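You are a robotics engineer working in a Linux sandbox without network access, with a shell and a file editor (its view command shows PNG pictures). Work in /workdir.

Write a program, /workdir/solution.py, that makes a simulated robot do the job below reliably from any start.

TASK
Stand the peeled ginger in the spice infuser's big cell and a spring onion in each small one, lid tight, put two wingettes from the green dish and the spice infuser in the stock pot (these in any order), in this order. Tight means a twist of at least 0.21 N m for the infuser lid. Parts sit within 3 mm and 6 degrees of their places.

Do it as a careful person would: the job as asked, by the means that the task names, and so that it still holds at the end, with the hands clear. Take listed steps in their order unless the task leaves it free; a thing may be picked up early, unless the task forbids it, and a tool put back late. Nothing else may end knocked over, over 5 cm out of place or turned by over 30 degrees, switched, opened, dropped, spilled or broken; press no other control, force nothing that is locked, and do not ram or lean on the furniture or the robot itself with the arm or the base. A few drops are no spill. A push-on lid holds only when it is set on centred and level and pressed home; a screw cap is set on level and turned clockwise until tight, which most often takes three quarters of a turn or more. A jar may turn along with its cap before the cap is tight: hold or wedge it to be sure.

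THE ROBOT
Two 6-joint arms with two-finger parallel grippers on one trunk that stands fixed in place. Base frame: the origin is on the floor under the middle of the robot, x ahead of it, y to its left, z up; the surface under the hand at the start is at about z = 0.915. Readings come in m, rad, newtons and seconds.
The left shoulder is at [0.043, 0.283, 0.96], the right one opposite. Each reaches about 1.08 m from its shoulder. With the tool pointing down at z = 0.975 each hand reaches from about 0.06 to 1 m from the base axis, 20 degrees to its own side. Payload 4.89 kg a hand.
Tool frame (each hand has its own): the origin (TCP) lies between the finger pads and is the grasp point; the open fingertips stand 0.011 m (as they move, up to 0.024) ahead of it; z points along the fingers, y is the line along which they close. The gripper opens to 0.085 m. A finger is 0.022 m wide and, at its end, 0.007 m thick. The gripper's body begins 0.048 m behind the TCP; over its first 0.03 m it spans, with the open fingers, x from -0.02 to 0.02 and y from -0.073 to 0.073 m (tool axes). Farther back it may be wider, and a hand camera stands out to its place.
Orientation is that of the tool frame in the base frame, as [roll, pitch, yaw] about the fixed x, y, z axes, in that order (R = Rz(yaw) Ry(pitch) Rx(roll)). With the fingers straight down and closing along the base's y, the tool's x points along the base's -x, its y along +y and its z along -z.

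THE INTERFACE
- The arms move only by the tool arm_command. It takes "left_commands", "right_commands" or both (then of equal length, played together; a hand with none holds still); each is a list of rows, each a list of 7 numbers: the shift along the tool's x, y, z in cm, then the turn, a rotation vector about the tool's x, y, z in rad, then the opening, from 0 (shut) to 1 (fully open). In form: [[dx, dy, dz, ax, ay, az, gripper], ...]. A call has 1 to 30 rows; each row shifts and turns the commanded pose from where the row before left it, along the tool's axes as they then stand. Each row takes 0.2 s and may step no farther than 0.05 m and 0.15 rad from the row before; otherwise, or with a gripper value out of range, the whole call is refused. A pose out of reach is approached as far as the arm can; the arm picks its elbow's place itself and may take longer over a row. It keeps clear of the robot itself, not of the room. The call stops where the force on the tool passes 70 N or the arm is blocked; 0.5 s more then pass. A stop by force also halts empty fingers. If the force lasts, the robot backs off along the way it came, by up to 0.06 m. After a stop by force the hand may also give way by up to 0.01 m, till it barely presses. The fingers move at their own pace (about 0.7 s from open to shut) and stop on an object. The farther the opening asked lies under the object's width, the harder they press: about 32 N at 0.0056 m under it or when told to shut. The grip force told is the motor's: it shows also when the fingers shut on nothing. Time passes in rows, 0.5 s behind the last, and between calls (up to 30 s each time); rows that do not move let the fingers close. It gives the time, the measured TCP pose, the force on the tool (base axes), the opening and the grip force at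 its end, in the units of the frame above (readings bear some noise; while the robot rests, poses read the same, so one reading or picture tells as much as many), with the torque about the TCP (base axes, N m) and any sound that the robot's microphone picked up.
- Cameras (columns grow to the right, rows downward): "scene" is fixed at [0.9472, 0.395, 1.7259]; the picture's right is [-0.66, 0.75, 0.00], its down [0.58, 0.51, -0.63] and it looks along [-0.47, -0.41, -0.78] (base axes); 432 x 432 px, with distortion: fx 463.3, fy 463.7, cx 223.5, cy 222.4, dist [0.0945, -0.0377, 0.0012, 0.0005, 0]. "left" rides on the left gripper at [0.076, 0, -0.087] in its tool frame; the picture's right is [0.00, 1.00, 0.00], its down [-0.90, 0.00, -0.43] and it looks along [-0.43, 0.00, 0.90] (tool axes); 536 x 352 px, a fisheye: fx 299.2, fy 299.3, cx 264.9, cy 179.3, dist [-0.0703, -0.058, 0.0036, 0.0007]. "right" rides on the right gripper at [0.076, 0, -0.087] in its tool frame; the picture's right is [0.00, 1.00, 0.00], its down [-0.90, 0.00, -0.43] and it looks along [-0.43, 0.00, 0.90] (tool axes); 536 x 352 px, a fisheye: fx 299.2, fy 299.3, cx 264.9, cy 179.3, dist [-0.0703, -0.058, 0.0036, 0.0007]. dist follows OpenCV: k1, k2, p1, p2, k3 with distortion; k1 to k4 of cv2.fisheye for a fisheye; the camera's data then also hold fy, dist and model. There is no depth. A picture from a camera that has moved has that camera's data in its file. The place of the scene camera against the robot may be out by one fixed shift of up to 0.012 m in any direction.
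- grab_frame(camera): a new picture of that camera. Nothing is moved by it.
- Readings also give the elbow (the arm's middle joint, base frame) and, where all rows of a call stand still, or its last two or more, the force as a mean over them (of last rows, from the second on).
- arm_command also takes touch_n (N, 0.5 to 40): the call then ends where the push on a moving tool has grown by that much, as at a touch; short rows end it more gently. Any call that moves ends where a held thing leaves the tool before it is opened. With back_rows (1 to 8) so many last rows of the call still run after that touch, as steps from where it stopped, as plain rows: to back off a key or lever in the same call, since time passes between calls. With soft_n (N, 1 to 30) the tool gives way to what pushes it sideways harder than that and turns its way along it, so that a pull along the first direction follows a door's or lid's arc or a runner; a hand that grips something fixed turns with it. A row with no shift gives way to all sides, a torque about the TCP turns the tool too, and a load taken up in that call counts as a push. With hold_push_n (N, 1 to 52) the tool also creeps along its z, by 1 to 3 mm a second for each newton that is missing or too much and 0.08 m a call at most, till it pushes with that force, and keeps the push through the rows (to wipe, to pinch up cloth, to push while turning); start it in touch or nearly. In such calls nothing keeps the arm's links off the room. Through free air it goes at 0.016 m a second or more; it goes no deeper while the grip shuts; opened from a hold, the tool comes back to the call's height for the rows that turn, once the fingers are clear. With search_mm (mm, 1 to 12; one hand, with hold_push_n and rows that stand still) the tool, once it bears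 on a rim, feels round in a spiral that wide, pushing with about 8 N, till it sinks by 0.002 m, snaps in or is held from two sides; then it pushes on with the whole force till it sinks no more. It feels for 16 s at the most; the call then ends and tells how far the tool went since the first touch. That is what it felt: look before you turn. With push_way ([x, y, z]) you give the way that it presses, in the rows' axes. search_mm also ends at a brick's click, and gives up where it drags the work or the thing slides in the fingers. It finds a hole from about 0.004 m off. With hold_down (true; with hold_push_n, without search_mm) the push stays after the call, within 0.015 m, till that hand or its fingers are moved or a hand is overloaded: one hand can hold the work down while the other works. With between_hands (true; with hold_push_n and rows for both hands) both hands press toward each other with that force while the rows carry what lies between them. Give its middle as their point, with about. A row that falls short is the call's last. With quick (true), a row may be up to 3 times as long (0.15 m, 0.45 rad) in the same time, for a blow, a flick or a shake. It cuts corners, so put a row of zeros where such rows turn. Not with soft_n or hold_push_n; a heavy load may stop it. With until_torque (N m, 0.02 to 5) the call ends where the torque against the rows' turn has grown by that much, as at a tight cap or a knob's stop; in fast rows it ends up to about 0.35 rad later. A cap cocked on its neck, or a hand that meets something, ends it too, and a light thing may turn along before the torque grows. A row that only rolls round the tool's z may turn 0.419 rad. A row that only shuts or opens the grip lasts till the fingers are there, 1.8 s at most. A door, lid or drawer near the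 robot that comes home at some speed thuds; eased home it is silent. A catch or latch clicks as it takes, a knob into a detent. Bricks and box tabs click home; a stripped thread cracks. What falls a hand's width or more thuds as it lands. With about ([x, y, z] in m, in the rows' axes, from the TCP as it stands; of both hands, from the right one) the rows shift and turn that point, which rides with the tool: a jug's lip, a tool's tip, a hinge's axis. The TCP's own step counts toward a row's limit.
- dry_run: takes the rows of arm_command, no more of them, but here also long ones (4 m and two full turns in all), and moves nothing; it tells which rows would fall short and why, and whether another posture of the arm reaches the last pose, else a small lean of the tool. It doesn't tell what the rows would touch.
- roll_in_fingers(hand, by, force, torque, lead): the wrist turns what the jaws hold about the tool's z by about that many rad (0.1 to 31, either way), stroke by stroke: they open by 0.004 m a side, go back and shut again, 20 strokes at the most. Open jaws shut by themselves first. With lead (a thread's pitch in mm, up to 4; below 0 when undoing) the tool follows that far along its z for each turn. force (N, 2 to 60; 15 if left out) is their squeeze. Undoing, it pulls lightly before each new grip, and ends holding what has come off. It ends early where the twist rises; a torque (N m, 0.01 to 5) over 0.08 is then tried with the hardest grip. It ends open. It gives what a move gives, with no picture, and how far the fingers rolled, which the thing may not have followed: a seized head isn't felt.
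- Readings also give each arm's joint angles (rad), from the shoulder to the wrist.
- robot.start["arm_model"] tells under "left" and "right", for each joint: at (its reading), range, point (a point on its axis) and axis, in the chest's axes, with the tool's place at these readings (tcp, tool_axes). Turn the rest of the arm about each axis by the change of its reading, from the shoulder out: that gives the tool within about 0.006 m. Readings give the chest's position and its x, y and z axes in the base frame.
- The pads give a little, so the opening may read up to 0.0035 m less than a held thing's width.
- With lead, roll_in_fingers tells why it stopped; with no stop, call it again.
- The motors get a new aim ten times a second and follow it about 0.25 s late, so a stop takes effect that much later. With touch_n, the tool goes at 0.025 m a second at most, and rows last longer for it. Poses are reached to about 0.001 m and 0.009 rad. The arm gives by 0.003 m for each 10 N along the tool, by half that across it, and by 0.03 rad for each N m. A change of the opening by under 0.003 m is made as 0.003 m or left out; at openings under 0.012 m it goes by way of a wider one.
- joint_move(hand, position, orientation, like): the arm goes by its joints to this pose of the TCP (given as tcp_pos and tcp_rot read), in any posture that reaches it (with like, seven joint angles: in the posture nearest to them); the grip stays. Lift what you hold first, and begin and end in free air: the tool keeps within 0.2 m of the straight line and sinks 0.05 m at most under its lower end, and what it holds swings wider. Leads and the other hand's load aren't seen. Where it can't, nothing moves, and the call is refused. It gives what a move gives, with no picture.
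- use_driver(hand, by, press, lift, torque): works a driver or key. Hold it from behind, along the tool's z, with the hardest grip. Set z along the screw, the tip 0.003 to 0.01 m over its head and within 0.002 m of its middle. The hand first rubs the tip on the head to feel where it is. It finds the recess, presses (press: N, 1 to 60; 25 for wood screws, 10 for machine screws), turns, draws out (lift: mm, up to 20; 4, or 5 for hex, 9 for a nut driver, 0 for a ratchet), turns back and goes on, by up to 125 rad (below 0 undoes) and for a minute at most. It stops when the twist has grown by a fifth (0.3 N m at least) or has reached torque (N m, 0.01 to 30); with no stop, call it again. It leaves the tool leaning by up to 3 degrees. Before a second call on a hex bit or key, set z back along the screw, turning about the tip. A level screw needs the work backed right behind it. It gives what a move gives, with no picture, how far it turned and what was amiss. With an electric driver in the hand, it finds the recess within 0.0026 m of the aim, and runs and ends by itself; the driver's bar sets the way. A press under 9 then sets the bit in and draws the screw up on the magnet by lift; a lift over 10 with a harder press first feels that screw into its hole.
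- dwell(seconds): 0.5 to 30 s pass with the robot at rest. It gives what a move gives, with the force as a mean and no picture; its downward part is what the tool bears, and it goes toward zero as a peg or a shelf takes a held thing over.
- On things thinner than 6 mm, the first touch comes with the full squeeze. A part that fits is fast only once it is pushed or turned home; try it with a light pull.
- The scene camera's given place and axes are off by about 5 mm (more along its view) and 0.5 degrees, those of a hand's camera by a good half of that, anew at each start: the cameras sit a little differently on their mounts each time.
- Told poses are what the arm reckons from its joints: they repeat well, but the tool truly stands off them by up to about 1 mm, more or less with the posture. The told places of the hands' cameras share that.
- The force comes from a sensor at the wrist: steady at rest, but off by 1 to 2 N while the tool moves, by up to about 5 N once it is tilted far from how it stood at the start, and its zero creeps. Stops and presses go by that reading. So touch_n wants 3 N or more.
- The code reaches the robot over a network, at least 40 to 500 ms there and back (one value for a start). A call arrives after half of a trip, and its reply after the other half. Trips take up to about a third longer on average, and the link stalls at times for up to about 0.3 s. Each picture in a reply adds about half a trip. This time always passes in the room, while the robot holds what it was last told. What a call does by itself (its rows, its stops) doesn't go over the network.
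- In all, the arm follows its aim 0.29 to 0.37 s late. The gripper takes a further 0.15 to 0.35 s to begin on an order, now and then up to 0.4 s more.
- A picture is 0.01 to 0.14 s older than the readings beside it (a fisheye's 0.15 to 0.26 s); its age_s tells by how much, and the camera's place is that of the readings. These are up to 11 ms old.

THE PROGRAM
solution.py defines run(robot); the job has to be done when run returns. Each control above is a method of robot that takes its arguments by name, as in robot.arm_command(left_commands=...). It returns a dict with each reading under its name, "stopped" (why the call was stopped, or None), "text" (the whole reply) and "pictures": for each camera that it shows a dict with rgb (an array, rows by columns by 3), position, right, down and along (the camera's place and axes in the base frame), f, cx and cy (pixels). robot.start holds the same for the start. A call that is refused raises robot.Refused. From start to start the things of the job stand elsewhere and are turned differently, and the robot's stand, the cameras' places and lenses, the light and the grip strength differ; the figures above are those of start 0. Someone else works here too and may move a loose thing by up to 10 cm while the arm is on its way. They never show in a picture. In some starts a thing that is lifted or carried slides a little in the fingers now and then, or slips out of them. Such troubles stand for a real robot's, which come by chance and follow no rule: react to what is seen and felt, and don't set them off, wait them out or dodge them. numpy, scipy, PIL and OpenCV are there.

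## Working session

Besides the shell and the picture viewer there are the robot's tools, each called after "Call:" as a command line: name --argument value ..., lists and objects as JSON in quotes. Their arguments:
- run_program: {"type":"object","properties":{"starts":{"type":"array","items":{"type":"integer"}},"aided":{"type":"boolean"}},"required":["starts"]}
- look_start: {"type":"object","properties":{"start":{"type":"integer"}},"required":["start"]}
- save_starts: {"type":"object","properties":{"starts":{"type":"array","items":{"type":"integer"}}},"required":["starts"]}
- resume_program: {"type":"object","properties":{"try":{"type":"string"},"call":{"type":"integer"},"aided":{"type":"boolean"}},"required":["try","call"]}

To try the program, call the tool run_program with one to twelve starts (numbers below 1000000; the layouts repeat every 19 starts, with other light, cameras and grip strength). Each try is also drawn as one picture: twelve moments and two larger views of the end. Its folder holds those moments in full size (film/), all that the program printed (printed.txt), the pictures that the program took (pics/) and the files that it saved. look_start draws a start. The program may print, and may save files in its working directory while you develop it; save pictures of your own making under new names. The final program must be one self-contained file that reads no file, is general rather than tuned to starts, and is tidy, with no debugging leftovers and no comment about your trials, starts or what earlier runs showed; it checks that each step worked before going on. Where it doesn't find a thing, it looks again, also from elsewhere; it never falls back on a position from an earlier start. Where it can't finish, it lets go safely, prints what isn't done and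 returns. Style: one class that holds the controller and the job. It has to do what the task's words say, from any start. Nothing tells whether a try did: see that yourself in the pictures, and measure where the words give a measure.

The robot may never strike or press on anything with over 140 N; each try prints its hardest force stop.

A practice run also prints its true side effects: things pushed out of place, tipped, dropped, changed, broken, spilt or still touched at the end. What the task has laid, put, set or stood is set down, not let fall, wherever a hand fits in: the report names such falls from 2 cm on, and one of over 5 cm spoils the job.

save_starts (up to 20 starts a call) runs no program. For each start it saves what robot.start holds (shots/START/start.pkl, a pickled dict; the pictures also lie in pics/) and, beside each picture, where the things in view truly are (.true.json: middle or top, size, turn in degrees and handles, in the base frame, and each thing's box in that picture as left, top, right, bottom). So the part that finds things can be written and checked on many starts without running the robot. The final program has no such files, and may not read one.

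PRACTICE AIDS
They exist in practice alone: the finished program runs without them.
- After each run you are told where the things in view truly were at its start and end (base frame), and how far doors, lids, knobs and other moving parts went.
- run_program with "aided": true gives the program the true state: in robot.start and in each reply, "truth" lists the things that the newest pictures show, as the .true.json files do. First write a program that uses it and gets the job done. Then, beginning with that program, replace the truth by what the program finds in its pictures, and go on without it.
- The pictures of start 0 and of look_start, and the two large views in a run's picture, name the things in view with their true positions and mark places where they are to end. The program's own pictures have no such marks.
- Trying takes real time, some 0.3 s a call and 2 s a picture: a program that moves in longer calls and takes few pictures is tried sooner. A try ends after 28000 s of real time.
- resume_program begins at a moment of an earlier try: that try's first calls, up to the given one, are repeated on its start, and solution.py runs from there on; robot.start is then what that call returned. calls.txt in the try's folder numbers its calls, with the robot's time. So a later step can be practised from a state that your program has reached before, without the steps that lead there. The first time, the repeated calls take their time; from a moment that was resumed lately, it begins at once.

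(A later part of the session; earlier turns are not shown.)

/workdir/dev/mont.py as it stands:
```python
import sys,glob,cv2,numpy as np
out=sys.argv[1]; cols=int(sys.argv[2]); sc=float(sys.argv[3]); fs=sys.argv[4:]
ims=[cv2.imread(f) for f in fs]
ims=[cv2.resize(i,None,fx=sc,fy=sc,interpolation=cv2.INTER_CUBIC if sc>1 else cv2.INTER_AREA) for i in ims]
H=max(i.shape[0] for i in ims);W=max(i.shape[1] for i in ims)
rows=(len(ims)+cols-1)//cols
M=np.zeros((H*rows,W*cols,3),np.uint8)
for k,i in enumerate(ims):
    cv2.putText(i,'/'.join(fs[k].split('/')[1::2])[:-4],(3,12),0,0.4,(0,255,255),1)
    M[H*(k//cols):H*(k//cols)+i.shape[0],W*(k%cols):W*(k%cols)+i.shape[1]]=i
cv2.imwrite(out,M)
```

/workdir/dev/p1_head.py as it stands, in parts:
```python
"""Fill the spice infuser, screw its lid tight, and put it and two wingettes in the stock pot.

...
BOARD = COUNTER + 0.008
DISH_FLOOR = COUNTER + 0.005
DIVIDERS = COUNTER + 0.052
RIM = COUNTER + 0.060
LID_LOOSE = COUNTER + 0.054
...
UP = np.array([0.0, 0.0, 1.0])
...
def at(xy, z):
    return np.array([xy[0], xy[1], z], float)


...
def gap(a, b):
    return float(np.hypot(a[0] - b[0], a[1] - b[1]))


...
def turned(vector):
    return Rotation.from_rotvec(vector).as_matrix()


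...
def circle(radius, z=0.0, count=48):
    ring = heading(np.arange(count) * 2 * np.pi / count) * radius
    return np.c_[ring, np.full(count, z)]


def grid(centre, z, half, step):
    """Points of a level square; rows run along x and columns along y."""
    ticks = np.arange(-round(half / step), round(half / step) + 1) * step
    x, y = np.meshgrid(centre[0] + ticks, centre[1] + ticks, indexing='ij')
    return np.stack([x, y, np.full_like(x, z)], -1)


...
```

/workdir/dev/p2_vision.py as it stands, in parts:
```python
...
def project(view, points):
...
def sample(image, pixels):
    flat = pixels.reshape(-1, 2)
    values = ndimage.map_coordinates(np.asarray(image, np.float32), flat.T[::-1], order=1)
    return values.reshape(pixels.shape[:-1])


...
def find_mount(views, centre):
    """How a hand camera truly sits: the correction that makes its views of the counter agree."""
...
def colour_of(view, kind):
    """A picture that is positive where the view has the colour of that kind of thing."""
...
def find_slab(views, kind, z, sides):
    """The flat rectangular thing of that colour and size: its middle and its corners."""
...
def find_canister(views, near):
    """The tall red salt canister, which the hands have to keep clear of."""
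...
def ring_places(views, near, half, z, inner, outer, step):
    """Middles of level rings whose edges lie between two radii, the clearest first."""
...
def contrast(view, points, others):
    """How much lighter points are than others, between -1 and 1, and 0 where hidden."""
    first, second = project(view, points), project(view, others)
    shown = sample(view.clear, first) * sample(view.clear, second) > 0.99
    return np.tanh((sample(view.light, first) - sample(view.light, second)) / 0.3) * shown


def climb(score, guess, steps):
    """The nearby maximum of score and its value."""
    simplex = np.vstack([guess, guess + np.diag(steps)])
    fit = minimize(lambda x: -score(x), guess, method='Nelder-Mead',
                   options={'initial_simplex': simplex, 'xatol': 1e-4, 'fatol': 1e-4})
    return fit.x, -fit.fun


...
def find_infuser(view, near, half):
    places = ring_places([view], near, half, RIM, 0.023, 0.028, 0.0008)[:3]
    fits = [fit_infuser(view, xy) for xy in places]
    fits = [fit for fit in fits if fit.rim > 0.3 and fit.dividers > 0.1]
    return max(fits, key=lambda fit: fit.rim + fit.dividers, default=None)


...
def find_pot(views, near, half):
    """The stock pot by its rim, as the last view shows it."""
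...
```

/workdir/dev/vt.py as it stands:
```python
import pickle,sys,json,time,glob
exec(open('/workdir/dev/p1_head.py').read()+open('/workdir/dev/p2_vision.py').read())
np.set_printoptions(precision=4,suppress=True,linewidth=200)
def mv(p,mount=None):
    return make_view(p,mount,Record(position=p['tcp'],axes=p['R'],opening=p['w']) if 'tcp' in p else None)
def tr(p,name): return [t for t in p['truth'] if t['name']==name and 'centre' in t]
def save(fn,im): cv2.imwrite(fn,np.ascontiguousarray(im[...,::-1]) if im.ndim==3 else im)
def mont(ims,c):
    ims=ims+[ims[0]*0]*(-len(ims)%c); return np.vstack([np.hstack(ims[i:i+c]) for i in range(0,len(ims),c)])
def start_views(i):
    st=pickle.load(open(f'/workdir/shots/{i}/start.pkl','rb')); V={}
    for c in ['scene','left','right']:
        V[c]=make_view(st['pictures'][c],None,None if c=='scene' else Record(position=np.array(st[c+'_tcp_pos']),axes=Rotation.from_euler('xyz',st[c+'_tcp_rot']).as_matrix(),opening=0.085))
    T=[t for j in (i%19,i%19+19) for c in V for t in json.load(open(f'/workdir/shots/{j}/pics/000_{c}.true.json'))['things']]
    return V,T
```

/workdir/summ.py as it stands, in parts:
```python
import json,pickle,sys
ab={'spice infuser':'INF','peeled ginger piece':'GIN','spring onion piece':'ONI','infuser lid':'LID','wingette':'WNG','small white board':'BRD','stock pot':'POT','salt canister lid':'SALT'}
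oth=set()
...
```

```bash
cd /workdir && cp /tmp/a.py dev/a.py; time python3 dev/a.py; cat dev/e3.py; echo ----; cat dev/e4.py; echo ----; cat dev/e5.py; echo ---; cat dev/e6.py
```

```text
[  0.3194  -0.0926   0.2413  -8.2939  12.4376 -24.3343] 1.1433980464935303
inf (array([ 0.0191, -0.2085]), np.float64(-56.5), np.float64(0.94), 0.39, [None, None, None, None]) 0.2
inf (array([-0.9872,  0.0079]), np.float64(59.5), np.float64(0.99), 0.41, [None, None, None, None]) 0.2
inf (array([-1.3388,  1.0113]), np.float64(-62.0), np.float64(0.98), 0.51, [None, None, None, None]) 0.2
0.5
   onion False [ 13.7 -13.7]  1.28 0.17;   onion True [ 2.4 -0. ]  0.75 0.08;   onion True [ 3.3 -1.1]  0.57 0.14;0.2
   ginger True [1.8 2.4] 3 0.36 0.11;   onion True [2.5 0.8]  0.13 0.08;0.4
[0.559  0.1496 0.923 ] 0.0 0.7245623469352722 0.11950826644897461
[0.5588 0.149  0.923 ] 0.0 0.6468590497970581 0.10370182991027832
[0.5596 0.1485 0.923 ] 0.0 0.6877618432044983 0.10924434661865234
[0.5588 0.1494 0.9229] 0.029064907832020658 0.6956549882888794 1.5436253547668457
[0.5603 0.1499 0.9207] 0.10808611112503377 0.6712864637374878 1.3838953971862793
[ 2.216   1.1121 -2.6627 -0.8666 -2.6866  0.6765] 0.9627454280853271
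inf pre (array([-0.7875, -0.2624]), np.float64(-1.0), np.float64(0.98), 0.49, [None, None, None, None]) 0.1
inf (array([-1.6012,  0.3427]), np.float64(58.5), np.float64(0.98), 0.39, [None, None, None, None]) 0.2
   ginger True [-1.1 -0.1] 3 0.54 0.0;   onion True [-1.7 -3.7]  0.96 0.06;   onion True [-3.7 -2.6]  0.79 0.08;1.2
over (array([-1.48  ,  0.7858]), np.float64(-3.5), np.float64(0.71), 0.41, [(6.9, 12), None, None, None]) 0.3
  held (array([ 0.3359, -0.4143, 42.5721]), array([ 0.0072, -0.0043,  1.    ])) [ 0.2151  0.7618 40.5057]
after (array([-1.3245,  0.4364]), np.float64(-2.5), np.float64(0.9), 0.58, [(3.2, 2), None, None, None]) 0.3
   onion False [  5.2 -16.7]  1.06 0.07;   onion True [-0.6 -1.8]  0.73 0.0;1.4
over (array([-1.4531,  0.3131]), np.float64(-2.0), np.float64(0.91), 0.67, [(2.7, -2), (0.3, 0), None, None]) 0.1
  held None [-0.3696  1.0237 40.0052]
after (array([-1.5623,  0.5919]), np.float64(-1.5), np.float64(0.99), 0.62, [(2.6, -2), (0.4, 0), None, None]) 0.2
   onion True [ 1.6 -0.6]  0.69 0.07;   onion True [ 0.8 -0.2]  0.84 0.0;0.4
over (array([-1.6211,  0.5683]), np.float64(58.0), np.float64(0.91), 0.44, [(5.6, -34), (2.5, 0), None, None]) 0.2
  held None [ 0.6773  0.4189 40.1983]
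after (array([-1.662 ,  0.2994]), np.float64(-0.5), np.float64(0.99), 0.39, [(2.5, 0), (0.8, 0), (0.4, 0), None]) 0.1
   onion True [0.3 0.5]  1.0 0.0;0.3
over (array([-1.3627,  0.3097]), np.float64(0.5), np.float64(0.89), 0.59, [(2.2, 0), (1.4, 0), (0.8, 0), (1.5, 0)]) 0.2
  held None [ 0.9719 -0.9871 42.0058]
after (array([-0.6696, -0.3856]), np.float64(1.0), np.float64(0.97), 0.42, [(2.4, -1), (1.4, 0), (1.0, 0), (0.8, 0)]) 0.2
def run(robot):
    s = Base(robot)
    I = s.find('spice infuser')[0]; inf = np.array(I['centre'])
    G = s.find('peeled ginger piece')[0]
    s.move('right',[0.35,-0.4,1.2])
    h='left'
    c=np.array([G['centre'][0]-0.2,0.0,0.915])
    for dx,dy,yaw,d,lean in [(-0.03,0.08,0,0.26,0),(-0.03,-0.08,0,0.26,0.3),(0,0,0,0.15,0),(0.05,0,-1.5,0.2,-0.2),(-0.05,0,-3.0,0.22,0),(0,0,-1.5,0.15,0)]:
        s.view(h,c+[dx,dy,0],d,yaw,lean); s.snap(h,'cal')
    y=np.radians(I['yaw'])
    s.move(h,V(*inf[:2],1.03),down(y)); s.snap(h,'inf pre')
    s.exact(h,V(*inf[:2],0.965),down(y)); s.fingers(h,0.05); s.show(h,'inf')
    s.move(h,V(*inf[:2],0.985)); s.snap(h,'inf held'); s.show(h); s.exact(h,V(*c[:2],0.97),down(0)); s.move(h,V(*c[:2],0.96),step=0.002,touch_n=3); s.show(h); s.fingers(h,0.07)
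    s.move(h,V(*c[:2],1.04)); s.snap(h,'inf'); s.tell('spice infuser')
    jobs=[(G,0.016,np.pi,0.012)]+[(o,0.013,a,0.0167) for o,a in zip(s.find('spring onion piece'),(-np.pi/3,0,np.pi/3))]
    for T,w,a,rad in jobs:
        p=np.array(T['centre']); y=np.radians(T['yaw'])-np.pi/2 if T is G else a
        s.move(h,V(*p[:2],1.03),down(y),grip=0.04); s.snap(h,'pre')
        z=0.972-0.008+0.024
        s.exact(h,V(*p[:2],z),down(y),step=0.015); s.fingers(h,w-0.003); s.show(h,'grip')
        s.move(h,V(*p[:2],z+0.06),step=0.02); s.show(h); s.snap(h,'held')
        I=s.now('spice infuser')[0]; ci=np.array(I['centre']); b=np.radians(I['yaw'])+a
        q=ci[:2]+rad*V(np.cos(b),np.sin(b)); R=down(b+np.pi/2 if T is G else b)
        s.exact(h,V(*q,z+0.057),R); s.snap(h,'over'); s.tell(T['name'])
        s.move(h,V(*q,1.0),R,step=0.004,touch_n=3); s.show(h,'in')
        s.fingers(h,0.025); s.move(h,V(*q,1.04),grip=0.04); s.snap(h,'after'); s.tell('spice infuser',T['name'])
    s.save()
----
def trim(s,h,p,lever=0.03):
    for _ in range(3):
        q,Q=s.pose(h); e=np.r_[p[:2],0]-(q+Q[:,2]*lever)*[1,1,0]; print('  trim',np.round(e*1000,2))
        if np.linalg.norm(e)<0.0003: break
        a=-s.last[h+'_joint angles'][0]; P,R=s.cmd[h]; w=P+V(-0.1*np.cos(a),-0.1*np.sin(a),0.242)
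        T=Rot.from_rotvec(np.cross([0,0,-1],e)/(0.242+lever)).as_matrix()
        s.move(h,w+T@(P-w),T@R)
def run(robot):
    s = Base(robot); h='left'
    lid=V(0.56,0.228); c=V(0.402,0.0)
    s.move(h,V(*lid,1.02),down(2.0),grip=0.04); s.snap(h,'lid pre')
    lid=V(*s.now('infuser lid')[0]['centre'][:2])
    z=0.923+0.0175+0.024
    s.move(h,V(*lid,z),step=0.015); trim(s,h,lid); s.fingers(h,0.0); s.show(h,'grip')
    s.move(h,V(*lid,z+0.065),step=0.02); s.tell('infuser lid')
    s.move(h,V(*c,z+0.06)); trim(s,h,c); s.snap(h,'lid over'); s.tell('infuser lid')
    s.move(h,s.cmd[h][0]-V(0,0,0.025),step=0.002,touch_n=4); s.show(h,'on');s.tell('infuser lid','spice infuser')
    s.call('arm_command',left_commands=[[0,0,0,0,0,0.25,0]]*20,hold_push_n=10,until_torque=0.3); s.show(h,'turn'); s.tell('infuser lid','spice infuser')
    s.fingers(h,0.035); s.show(h); s.cmd[h]=s.pose(h); P=s.cmd[h][0].copy()
    s.call('arm_command',left_commands=[[0,0,-0.3,0,0,0,0.41]]+[[0,0,0,0,0,-0.25,0.41]]*20+[[0,0,0.3,0,0,0,0.41]]); s.fingers(h,0); s.show(h); s.tell('infuser lid','spice infuser')
    for k,f in enumerate([15]*6+[25,25,35,45]):
        s.call('arm_command',left_commands=[[0,0,0,0,0,0.06,0]]*8,hold_push_n=f,until_torque=0.25); s.show(h,'turn'); s.tell('infuser lid','spice infuser')
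        if s.last['stopped']: print(s.last['stopped']); break
    s.call('dwell',seconds=1); s.show(h)
    s.snap(h,'end'); print(s.now('infuser lid'))
    s.save()
----
def run(robot):
    s = Base(robot); h='left'
    def turn(a,f=45):
        s.call('arm_command',left_commands=[[0,0,0,0,0,a/3,0]]*3+[[0]*7]*2,hold_push_n=f,hold_down=True); r=s.last
        print(a,r['left_tcp_rot'][2],r['left_force'][2],r['left_moment'][2],s.now('infuser lid')[0]['yaw'],s.now('spice infuser')[0]['yaw'],r['stopped'],[l for l in r['text'].split('\n') if not l.startswith(('left','right','chest','time'))])
    turn(0); turn(0)
    for k in range(10): turn(0.04)
    for k in range(7): turn(-0.03)
    for k in range(3): turn(0.1)
    s.cmd[h]=s.pose(h); s.fingers(h,0.04); s.move(h,s.cmd[h][0]+V(0,0,0.06)); s.move(h,[0.4,0.3,1.15])
    h='right'; c=V(*s.now('infuser lid')[0]['centre'][:2])
    s.move(h,V(*c,1.06),down(0),grip=0.04); s.snap(h,'closed')
    s.move(h,V(*c,1.007),step=0.015); s.fingers(h,0); s.show(h)
    s.move(h,V(*c,1.21)); s.snap(h,'held inf'); s.show(h)
    s.move(h,V(0.674,-0.217,1.21)); s.move(h,V(0.674,-0.217,1.075)); s.snap(h,'in pot')
    s.move(h,V(0.674,-0.217,1.005),step=0.004,touch_n=4); s.show(h); s.tell('spice infuser','chicken wing')
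    s.call('arm_command',right_commands=[[0]*7]*10,hold_push_n=8); s.show(h); s.tell('spice infuser','chicken wing')
    a=np.arange(25)*np.pi/6; P=np.c_[np.cos(a),np.sin(a)]*0.6*np.sin(np.arange(25)*np.pi/24)[:,None]**0.5
    s.call('arm_command',right_commands=[[float(x),float(y),0,0,0,0,0] for x,y in np.diff(np.nan_to_num(P),axis=0)],hold_push_n=6); s.show(h); s.tell('spice infuser','chicken wing')
    s.cmd[h]=s.pose(h); s.fingers(h,0.04); s.move(h,s.cmd[h][0]+V(0,0,0.05),step=0.01); s.move(h,V(0.72,-0.217,1.15),down(0,0.2)); s.snap(h,'after'); s.tell('spice infuser','chicken wing','spring onion piece','peeled ginger piece')
    s.save()
---
def run(robot):
    s = Base(robot); h='left'
    s.fingers(h,0.085); s.move(h,s.cmd[h][0]+V(0,0,0.06)); s.move(h,[0.4,0.15,1.1],down(-1.5))
    h='right'; c=V(*s.now('infuser lid')[0]['centre'][:2])
    d=c-[0.06,-0.42]; t=np.radians(75); az=np.arctan2(d[1],d[0])-np.arcsin((0.133+0.247*np.sin(t))/np.linalg.norm(d)); y=az+np.pi/2
    R=down(y-np.pi,t); P=V(*c,0.937)-0.005*R[:,2]
    s.move(h,V(0.35,-0.2,1.1),down(y-np.pi)); s.move(h,P+V(0,0,0.1),R); print(s.last['right_joint angles'])
    s.move(h,P+V(0,0,0.03),step=0.015); s.move(h,P,step=0.005,touch_n=6); s.show(h); print(s.last['right_joint angles'])
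    s.fingers(h,0); s.show(h); s.tell('spice infuser')
    h='left'; c=V(*s.now('infuser lid')[0]['centre'][:2])
    s.move(h,V(*c,1.05),down(y-np.pi+0.4)); s.snap(h,'closed'); s.move(h,V(*c,0.985),step=0.005,touch_n=6); s.show(h); s.fingers(h,0); s.show(h); s.show('right'); s.snap('scene')
    def turn(a):
        s.call('arm_command',left_commands=[[0,0,0,0,0,a/2,0]]*2); r=s.last
        print(a,r['left_tcp_rot'][2],r['left_force'],r['left_moment'][2],r['right_moment'][2],s.now('infuser lid')[0]['yaw'],s.now('spice infuser')[0]['yaw'],r['stopped'],[l for l in r['text'].split('\n') if not l.startswith(('left','right','chest','time'))])
    for k in range(20):
        turn(0.04)
        if s.last['left_moment'][2]>1.0: break
    for k in range(6): turn(-0.04)
    s.save()
real	0m13.562s
user	0m13.671s
sys	0m0.599s
```

View /workdir/start0/pics/000_scene.png

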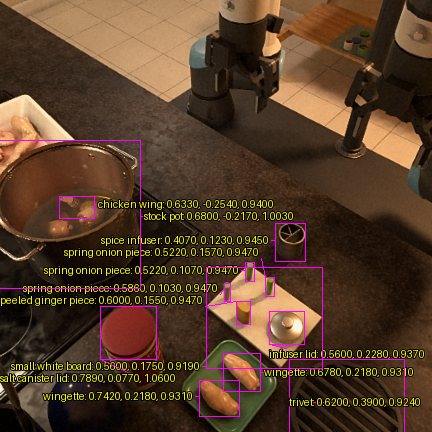

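```bash
cd /workdir && cat > /tmp/b.py <<'EOF'
exec(open('/workdir/dev/vt.py').read())
ims=[]
for run,c in (('004_start1',(0.423,0)),('005_start0',(0.4,0))):
    S=pickle.load(open(f'runs/{run}/shots.pkl','rb'))
    M=find_mount([mv(p) for p in S if p['tag']=='cal'],c)
    for p in S:
        v=mv(p,M)
        if p['tag'] in('inf','inf pre','over','after') and not(run<'005' and p['tag']=='after'):
            T=tr(p,'spice infuser')[0]
            px=project(v,grid(T['centre'],DIVIDERS,0.036,0.0003))
            im=np.dstack([sample(p['rgb'][...,k],px) for k in range(3)])
            ims.append(np.uint8(255*(im/255)**0.7)[::-1,::-1])
save('pics/m.png',mont(ims,5))
EOF
python3 /tmp/b.py
```

```text
(no output)
```

View /workdir/pics/m.png

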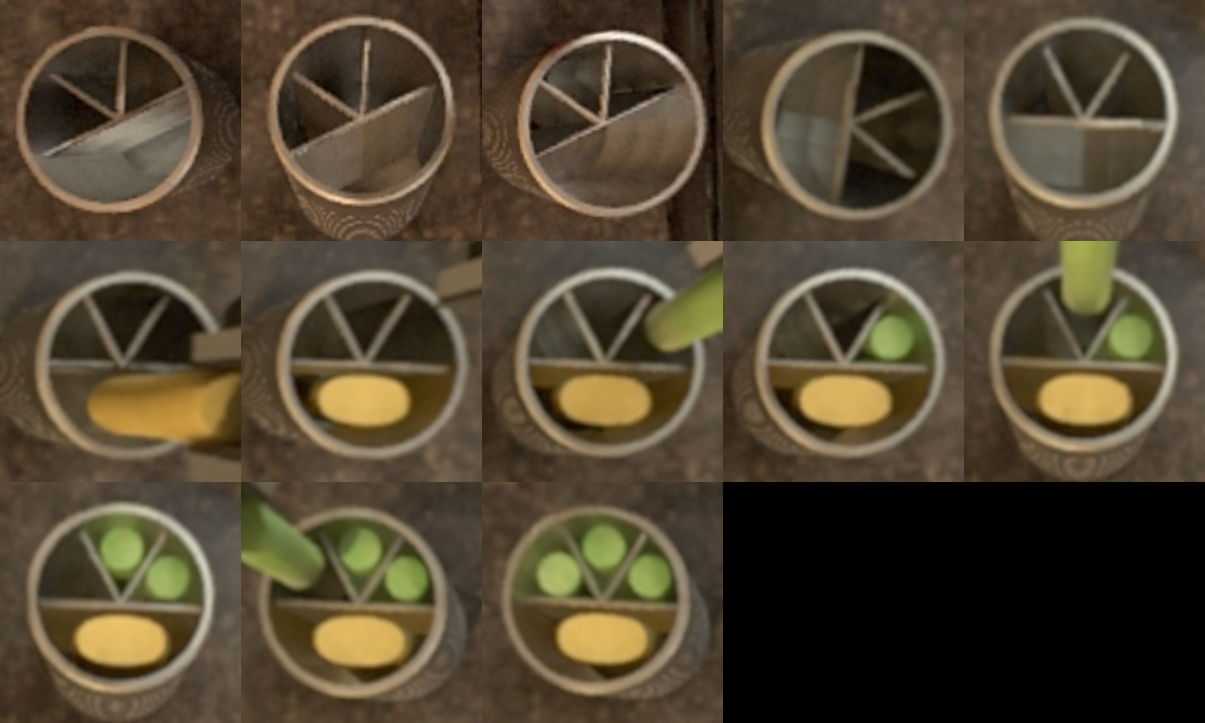

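```bash
cd /workdir && cat > /tmp/b.py <<'EOF'
exec(open('/workdir/dev/vt.py').read())
def divider_score(view,x):
    ways = circle(1, count=12)[[9, 11, 1, 3], None] @ turned(UP * x[2]).T
    spokes = at(x, DIVIDERS) + ways * np.linspace(0.005, 0.021, 17)[:, None]
    aside = np.cross(UP, ways) * 0.0016
    left, right = contrast(view, spokes, spokes + aside), contrast(view, spokes, spokes - aside)
    return (np.minimum(left, right) + (left + right) / 2).mean() / 2
for run,c in (('004_start1',(0.423,0)),('005_start0',(0.4,0))):
    S=pickle.load(open(f'runs/{run}/shots.pkl','rb'))
    M=find_mount([mv(p) for p in S if p['tag']=='cal'],c)
    for p in S:
        v=mv(p,M)
        if p['tag'] in('inf','inf pre','over','after') and not(run<'005' and p['tag']=='after'):
            T=tr(p,'spice infuser')[0]; f=find_infuser(v,T['centre'],0.1)
            x,val=climb(lambda x:divider_score(v,x),np.r_[f.xy,np.radians(T['yaw'])],[0.001,0.001,0.05])
            d=(at(f.xy,DIVIDERS)-v.origin); d=d[:2]/-d[2]
            print(p['tag'],T['centre'],'rim',(f.xy-T['centre'][:2])*1000,'hub',(x[:2]-T['centre'][:2])*1000,'hub-rim',(x[:2]-f.xy)*1000,'slope',d,round(np.degrees(x[2])-T['yaw'],1),round(val,2))
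EOF
python3 /tmp/b.py
cat > /tmp/c.py <<'EOF'
exec(open('/workdir/dev/vt.py').read())
ims=[]
S=pickle.load(open(f'runs/005_start0/shots.pkl','rb'))
for p in S:
    v=mv(p)
    if p['tag'] in('pre','held'):
        im=p['rgb'].copy()
        im=cv2.resize(im,None,fx=2,fy=2,interpolation=cv2.INTER_CUBIC)
        for k,col in (('ginger',(255,0,0)),('onion',(0,0,255))):
            m=np.uint8(cv2.resize(np.minimum(colour_of(v,k),v.clear-0.1),None,fx=2,fy=2)>0)
            cv2.drawContours(im,cv2.findContours(m,cv2.RETR_LIST,cv2.CHAIN_APPROX_NONE)[0],-1,col,1)
        cv2.drawContours(im,cv2.findContours(np.uint8(cv2.resize(v.clear,None,fx=2,fy=2)>0.5),cv2.RETR_LIST,cv2.CHAIN_APPROX_NONE)[0],-1,(255,255,255),1)
        ims.append(im[150:600,300:770])
save('pics/m.png',mont(ims[:6],3))
EOF
python3 /tmp/c.py
```

```text
inf [0.64, -0.098, 0.945] rim [ 0.0191 -0.2085] hub [0.3094 0.453 ] hub-rim [0.2903 0.6615] slope [0.0368 0.4499] 2.0 0.53
inf [0.64, -0.098, 0.945] rim [-0.9872  0.0079] hub [ 0.0157 -0.0769] hub-rim [ 1.0029 -0.0847] slope [ 0.4495 -0.0092] 1.8 0.89
inf [0.64, -0.098, 0.945] rim [-1.3388  1.0113] hub [-1.3576 -0.0936] hub-rim [-0.0188 -1.1049] slope [ 0.0206 -0.4467] 1.3 0.92
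inf pre [0.407, 0.123, 0.945] rim [-0.7875 -0.2624] hub [-0.7473 -0.898 ] hub-rim [ 0.0402 -0.6356] slope [-0.0938 -0.5073] -1.3 0.78
inf [0.402, 0.0, 0.945] rim [-1.6012  0.3427] hub [-0.7767  0.071 ] hub-rim [ 0.8245 -0.2717] slope [ 0.4741 -0.017 ] 0.2 0.88
over [0.402, 0.0, 0.945] rim [-1.48    0.7858] hub [-1.3418 -0.3677] hub-rim [ 0.1382 -1.1535] slope [ 0.0365 -0.458 ] -0.7 0.76
after [0.402, 0.0, 0.945] rim [-1.3245  0.4364] hub [-1.3209 -0.5566] hub-rim [ 0.0037 -0.9929] slope [ 0.0378 -0.4634] -0.5 0.93
over [0.402, 0.0, 0.945] rim [-1.4531  0.3131] hub [-1.1756 -0.2722] hub-rim [ 0.2775 -0.5853] slope [ 0.1504 -0.3187] -0.9 0.94
after [0.402, 0.0, 0.945] rim [-1.5623  0.5919] hub [-1.3779 -0.1896] hub-rim [ 0.1844 -0.7815] slope [ 0.1521 -0.3235] -0.2 0.91
over [0.402, 0.0, 0.945] rim [-1.6211  0.5683] hub [-0.8906  0.099 ] hub-rim [ 0.7306 -0.4693] slope [ 0.356  -0.0236] 0.2 0.85
after [0.402, 0.0, 0.945] rim [-1.662   0.2994] hub [-0.9549 -0.19  ] hub-rim [ 0.7071 -0.4894] slope [ 0.3569 -0.0252] 0.2 0.86
over [0.402, 0.0, 0.945] rim [-1.3627  0.3097] hub [-1.1766  0.7495] hub-rim [0.186  0.4398] slope [0.1947 0.2869] -0.2 0.74
after [0.402, 0.0, 0.945] rim [-0.6696 -0.3856] hub [-0.3528  0.2159] hub-rim [0.3168 0.6015] slope [0.2031 0.2934] -0.2 0.64
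```

View /workdir/pics/m.png

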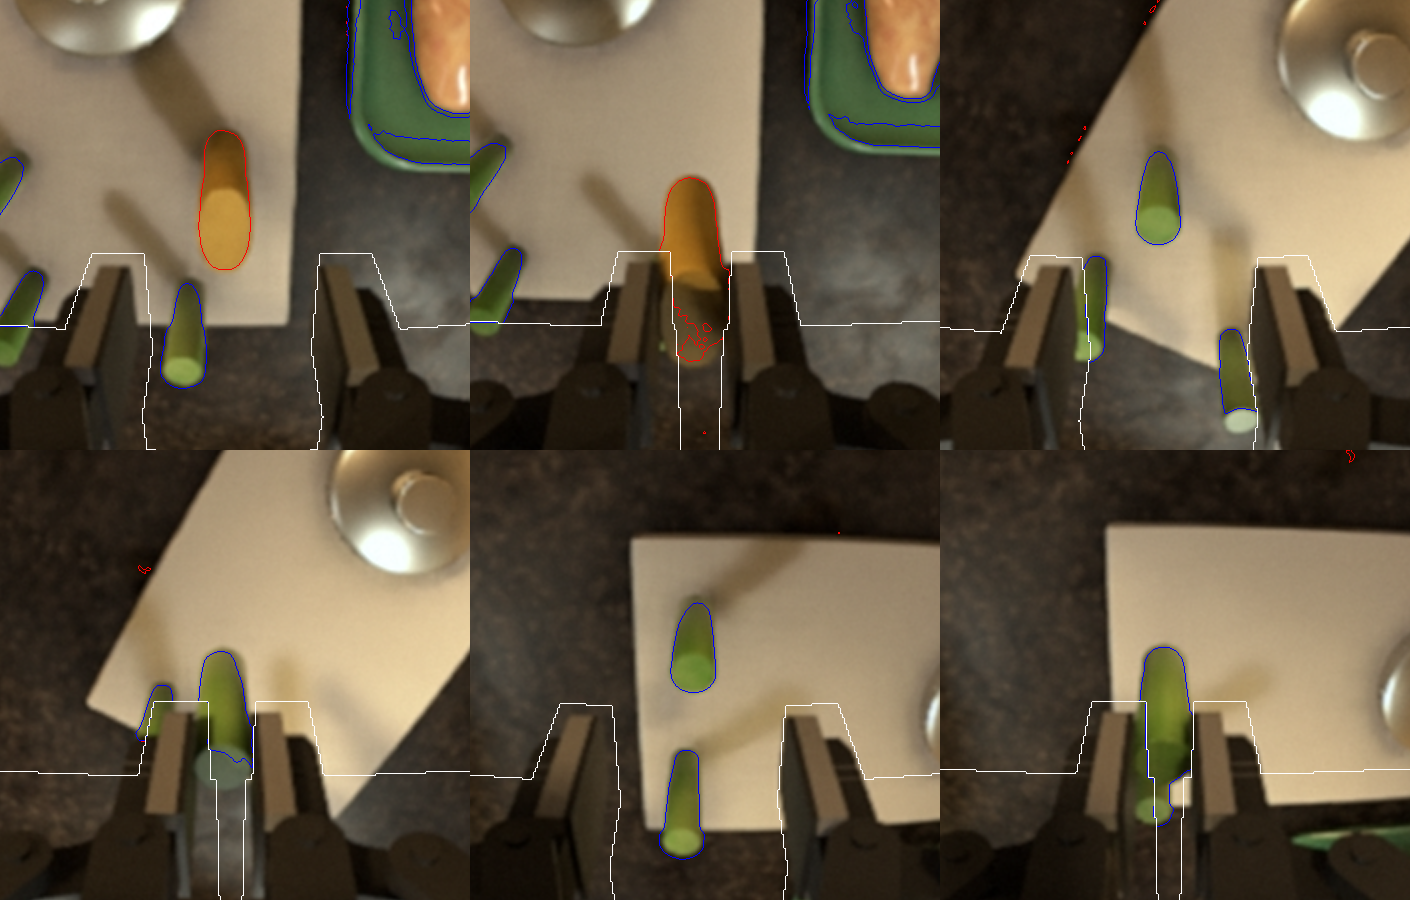

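```bash
cd /workdir && cat > /tmp/d.py <<'EOF'
exec(open('/workdir/dev/vt.py').read())
from collections import defaultdict
D=defaultdict(list)
for i in range(19):
    T=[t for j in (i,i+19) for c in ('scene','left','right') for t in json.load(open(f'/workdir/shots/{j}/pics/000_{c}.true.json'))['things']]
    U={}
    for t in T:
        c=t.get('centre') or t.get('top')
        if c: U[(t['name'],tuple(np.round(c,2)))]=t
    g=lambda n:[t.get('centre') for (k,_),t in U.items() if k==n and t.get('centre')]
    pot=g('stock pot'); 
    print(i,'pot',pot and pot[0][:2],'board',[b[:2] for b in g('small white board')],'inf',[b[:2] for b in g('spice infuser')],'wing',[b[:2] for b in g('wingette')])
    if pot:
        for (k,_),t in U.items():
            if t.get('centre'): D[k].append(np.r_[np.subtract(t['centre'],at(pot[0],0)),t.get('size',[0,0,0])])
for k,v in D.items():
    v=np.array(v); print(k,len(v),v[:,:3].min(0),v[:,:3].max(0),v[:,3:].max(0))
EOF
python3 /tmp/d.py
```

```text
0 pot [0.68, -0.217] board [[0.56, 0.175]] inf [[0.407, 0.123]] wing [[0.742, 0.218], [0.678, 0.218]]
1 pot [0.73, -0.317] board [[0.585, 0.078]] inf [[0.64, -0.098]] wing [[0.724, 0.115], [0.788, 0.116]]
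2 pot [0.68, -0.267] board [[0.553, 0.11]] inf [[0.668, 0.026]] wing [[0.678, 0.168], [0.742, 0.168]]
3 pot [0.68, -0.167] board [[0.533, 0.216]] inf [[0.683, 0.103]] wing [[0.665, 0.262], [0.729, 0.261]]
4 pot [0.68, -0.267] board [[0.56, 0.125]] inf [[0.454, -0.002]] wing [[0.742, 0.168], [0.678, 0.168]]
5 pot [0.721, -0.253] board [[0.61, 0.125]] inf [[0.567, -0.054]] wing [[0.728, 0.168], [0.792, 0.168]]
6 pot [] board [[0.71, 0.175]] inf [[0.68, 0.006]] wing [[0.903, 0.219], [0.839, 0.214]]
7 pot [] board [[0.66, 0.225]] inf [[0.523, 0.104]] wing [[0.851, 0.265], [0.787, 0.267]]
8 pot [] board [[0.66, 0.125]] inf [[0.493, 0.06]] wing [[0.857, 0.162], [0.792, 0.164]]
9 pot [] board [] inf [[0.621, 0.072]] wing [[0.942, 0.218], [0.878, 0.218]]
10 pot [0.73, -0.167] board [[0.597, 0.227]] inf [[0.601, 0.028]] wing [[0.794, 0.263], [0.73, 0.265]]
11 pot [] board [[0.76, 0.275]] inf [[0.697, 0.106]] wing [[0.883, 0.315], [0.947, 0.318]]
12 pot [] board [[0.76, 0.175]] inf [[0.63, 0.045]] wing [[0.948, 0.214], [0.884, 0.214]]
13 pot [0.83, -0.267] board [[0.695, 0.125]] inf [[0.835, -0.042]] wing [[0.823, 0.164], [0.887, 0.163]]
14 pot [0.78, -0.267] board [[0.634, 0.114]] inf [[0.784, 0.013]] wing [[0.794, 0.166], [0.858, 0.166], [0.794, 0.165]]
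15 pot [0.68, -0.217] board [[0.56, 0.175]] inf [[0.526, 0.03]] wing [[0.678, 0.218], [0.742, 0.218]]
16 pot [0.88, -0.267] board [[0.76, 0.125]] inf [[0.607, 0.064]] wing [[0.942, 0.168], [0.878, 0.168]]
17 pot [] board [[0.646, 0.219]] inf [[0.682, 0.032]] wing [[0.842, 0.268], [0.778, 0.268]]
18 pot [] board [[0.66, 0.225]] inf [[0.596, 0.068]] wing [[0.796, 0.266], [0.86, 0.269]]
spice infuser 11 [-0.273  0.195  0.945] [0.005 0.34  0.945] [0.054 0.054 0.06 ]
peeled ginger piece 11 [-0.109  0.357  0.947] [-0.071  0.375  0.947] [0.016 0.03  0.049]
spring onion piece 33 [-0.19   0.305  0.947] [-0.085  0.381  0.947] [0.013 0.013 0.049]
infuser lid 11 [-0.179  0.414  0.936] [-0.111  0.466  0.937] [0.061 0.061 0.028]
wingette 23 [-0.015  0.421  0.931] [0.078 0.435 0.931] [0.076 0.034 0.022]
small white board 11 [-0.147  0.377  0.919] [-0.111  0.395  0.919] [0.18  0.13  0.008]
stock pot 11 [0.    0.    1.003] [0.    0.    1.003] [0.255 0.32  0.175]
chicken wing 16 [-0.047 -0.037  0.936] [0.059 0.006 0.94 ] [0. 0. 0.]
trivet 10 [-0.06   0.593  0.924] [-0.051  0.607  0.924] [0.18  0.18  0.018]
salt canister lid 9 [0.108 0.28  1.06 ] [0.118 0.294 1.06 ] [0.082 0.082 0.012]
pot holder 4 [-0.057  0.835  0.918] [-0.057  0.835  0.918] [0. 0. 0.]
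garlic bulb 2 [0.14  0.697 0.941] [0.14  0.697 0.941] [0.056 0.056 0.051]
ginger root 6 [0.14  0.573 0.929] [0.149 0.587 0.929] [0.093 0.066 0.028]
green dish 9 [0.017 0.421 0.921] [0.046 0.435 0.921] [0.125 0.135 0.012]
red salt canister 3 [0.108 0.28  0.989] [0.118 0.294 0.989] [0.082 0.082 0.148]
oyster sauce cap 1 [0.26  0.527 1.101] [0.26  0.527 1.101] [0.037 0.037 0.014]
```

```bash
cd /workdir && python3 dev/mont.py pics/m.png 4 0.85 shots/{1,3,4,7,9,13,15,17}/pics/000_scene.png
```

```text
(no output)
```

View /workdir/pics/m.png

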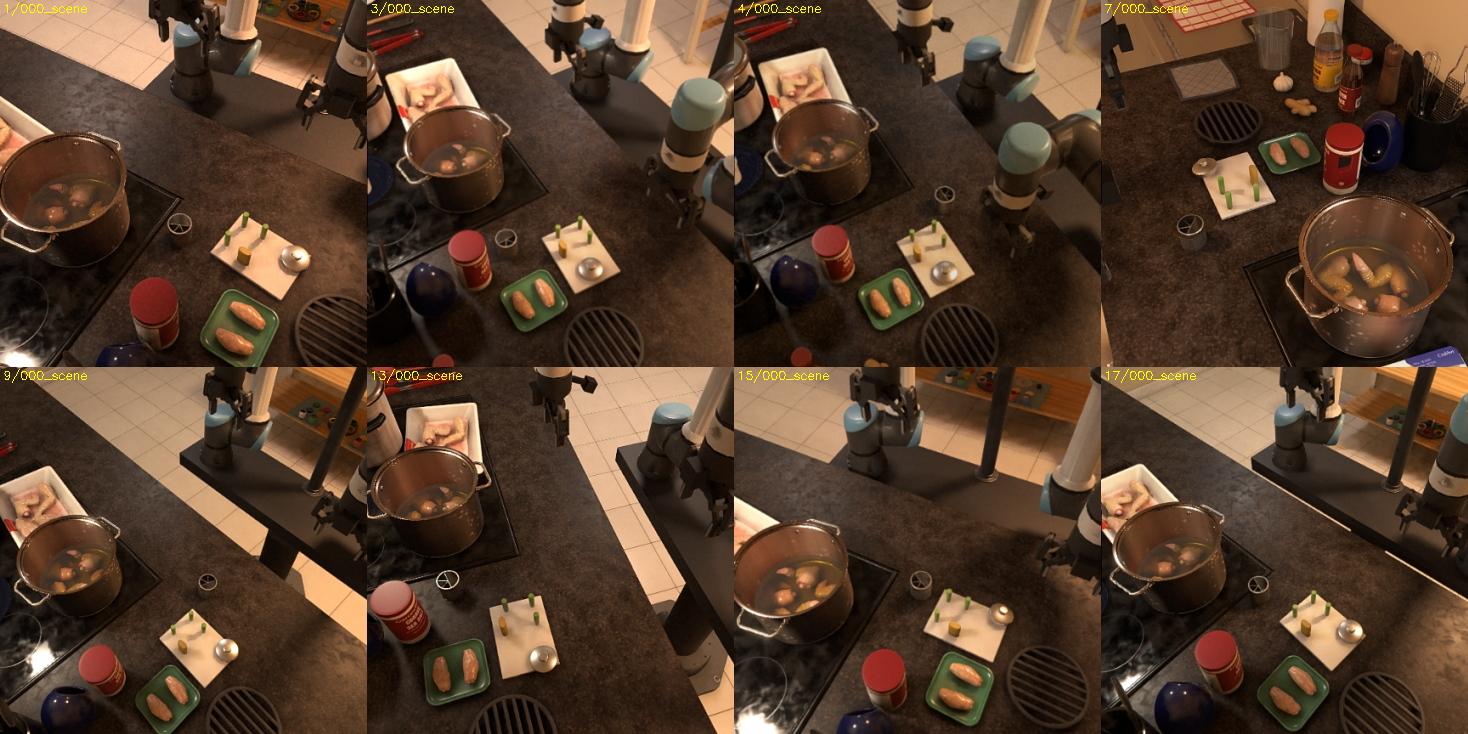

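```bash
cd /workdir && sed -i 's/^DIVIDERS = COUNTER + 0.052/DIVIDERS = COUNTER + 0.053/; s/^RIM = COUNTER + 0.060/RIM = COUNTER + 0.059/' dev/p1_head.py && cat > /tmp/e.py <<'EOF'
exec(open('/workdir/dev/vt.py').read())
for i in range(38):
    V,T=start_views(i); vs=[V['left'],V['right'],V['scene']]
    def err(f,n):
        c=[t['centre'] for t in T if t['name']==n and 'centre' in t]
        if f is None: return 'NONE'
        return round(gap(f.xy,c[0])*1000) if c else str(np.round(f.xy,3))
    t=time.time()
    b=find_slab(vs,'board',BOARD,(0.18,0.13)); d=find_slab(vs,'dish',DISH_FLOOR+0.004,(0.125,0.135))
    c=find_canister(vs,(0.85,0.05)); p=find_pot([V['scene']],(0.75,-0.2),0.25)
    I=[t['centre'] for t in T if t['name']=='spice infuser'][0]
    R=ring_places(vs,(0.62,0.05),0.3,RIM,0.022,0.029,0.0015)
    rank=[k for k,r in enumerate(R) if gap(r,I)<0.025]
    print(i,'board',err(b,'small white board'),'dish',err(d,'green dish'),'can',err(c,'salt canister lid'),'pot',err(p,'stock pot'),p and round(p.score,2),'inf rank',rank[:1],round(time.time()-t,1))
EOF
python3 /tmp/e.py
```

```text
0 board 5 dish 4 can 31 pot 14 0.39 inf rank [0] 0.6
1 board 2 dish 3 can 17 pot 6 0.43 inf rank [0] 0.5
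2 board 3 dish 6 can 9 pot 12 0.43 inf rank [0] 0.5
3 board 4 dish 3 can 34 pot 6 0.42 inf rank [0] 0.7
4 board NONE dish 4 can 21 pot 6 0.42 inf rank [0] 0.6
5 board 5 dish 4 can 17 pot 9 0.48 inf rank [0] 0.4
6 board 18 dish [0.837 0.229] can [0.926 0.11 ] pot [ 0.827 -0.205] 0.36 inf rank [0] 0.6
7 board NONE dish 12 can 30 pot [ 0.788 -0.159] 0.41 inf rank [0] 0.5
8 board 5 dish 4 can [0.874 0.014] pot [ 0.787 -0.27 ] 0.45 inf rank [0] 0.7
9 board [0.764 0.191] dish [0.916 0.227] can [0.998 0.074] pot [ 0.885 -0.189] 0.47 inf rank [0] 0.7
10 board 3 dish 3 can 30 pot 9 0.45 inf rank [0] 0.6
11 board 9 dish [0.911 0.308] can [0.99  0.206] pot [ 0.878 -0.122] 0.41 inf rank [0] 0.7
12 board 30 dish [0.893 0.238] can [0.966 0.11 ] pot [ 0.852 -0.195] 0.38 inf rank [0] 0.7
13 board 5 dish [0.863 0.165] can [0.942 0.058] pot 10 0.44 inf rank [0] 0.6
14 board 10 dish 8 can 27 pot 24 0.46 inf rank [0] 0.6
15 board NONE dish 6 can 15 pot 11 0.41 inf rank [0] 0.7
16 board 6 dish [0.911 0.161] can [0.994 0.054] pot 7 0.39 inf rank [0] 0.7
17 board 3 dish 3 can [0.882 0.098] pot [ 0.785 -0.168] 0.46 inf rank [0] 0.7
18 board 2 dish [0.829 0.267] can [0.878 0.11 ] pot [ 0.786 -0.169] 0.42 inf rank [0] 0.7
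19 board 3 dish 3 can 16 pot 5 0.43 inf rank [0] 0.5
20 board 11 dish 13 can 126 pot 21 0.32 inf rank [0] 0.7
21 board 4 dish 9 can 34 pot 16 0.45 inf rank [0] 0.7
22 board NONE dish 5 can 40 pot 17 0.36 inf rank [0] 0.6
23 board 6 dish 7 can 13 pot 11 0.34 inf rank [0] 0.7
24 board 4 dish 4 can 25 pot 17 0.49 inf rank [0] 0.6
25 board 8 dish [0.879 0.225] can [0.958 0.094] pot [ 0.84  -0.214] 0.32 inf rank [0] 0.6
26 board 12 dish 4 can 23 pot [ 0.782 -0.156] 0.47 inf rank [0] 0.6
27 board 5 dish 17 can [0.882 0.05 ] pot [ 0.778 -0.271] 0.34 inf rank [0] 0.6
28 board [0.758 0.171] dish [0.904 0.217] can [0.982 0.086] pot [ 0.868 -0.218] 0.37 inf rank [0] 0.7
29 board 6 dish 6 can 27 pot 5 0.36 inf rank [0] 0.7
30 board 10 dish [0.907 0.326] can [0.97  0.218] pot [ 0.87  -0.093] 0.39 inf rank [0] 0.7
31 board 3 dish [0.915 0.215] can [0.974 0.062] pot [ 0.882 -0.204] 0.46 inf rank [0] 0.5
32 board 2 dish [0.859 0.159] can [0.934 0.01 ] pot 13 0.42 inf rank [2] 0.6
33 board NONE dish 12 can 17 pot 8 0.36 inf rank [2] 0.6
34 board 12 dish 6 can 3 pot 9 0.35 inf rank [0] 0.7
35 board 4 dish [0.907 0.17 ] can [0.97  0.034] pot 14 0.39 inf rank [0] 0.7
36 board 2 dish 2 can [0.882 0.102] pot [ 0.787 -0.167] 0.46 inf rank [0] 0.7
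37 board 2 dish [0.83  0.265] can [0.882 0.11 ] pot [ 0.786 -0.165] 0.45 inf rank [0] 1.1
```

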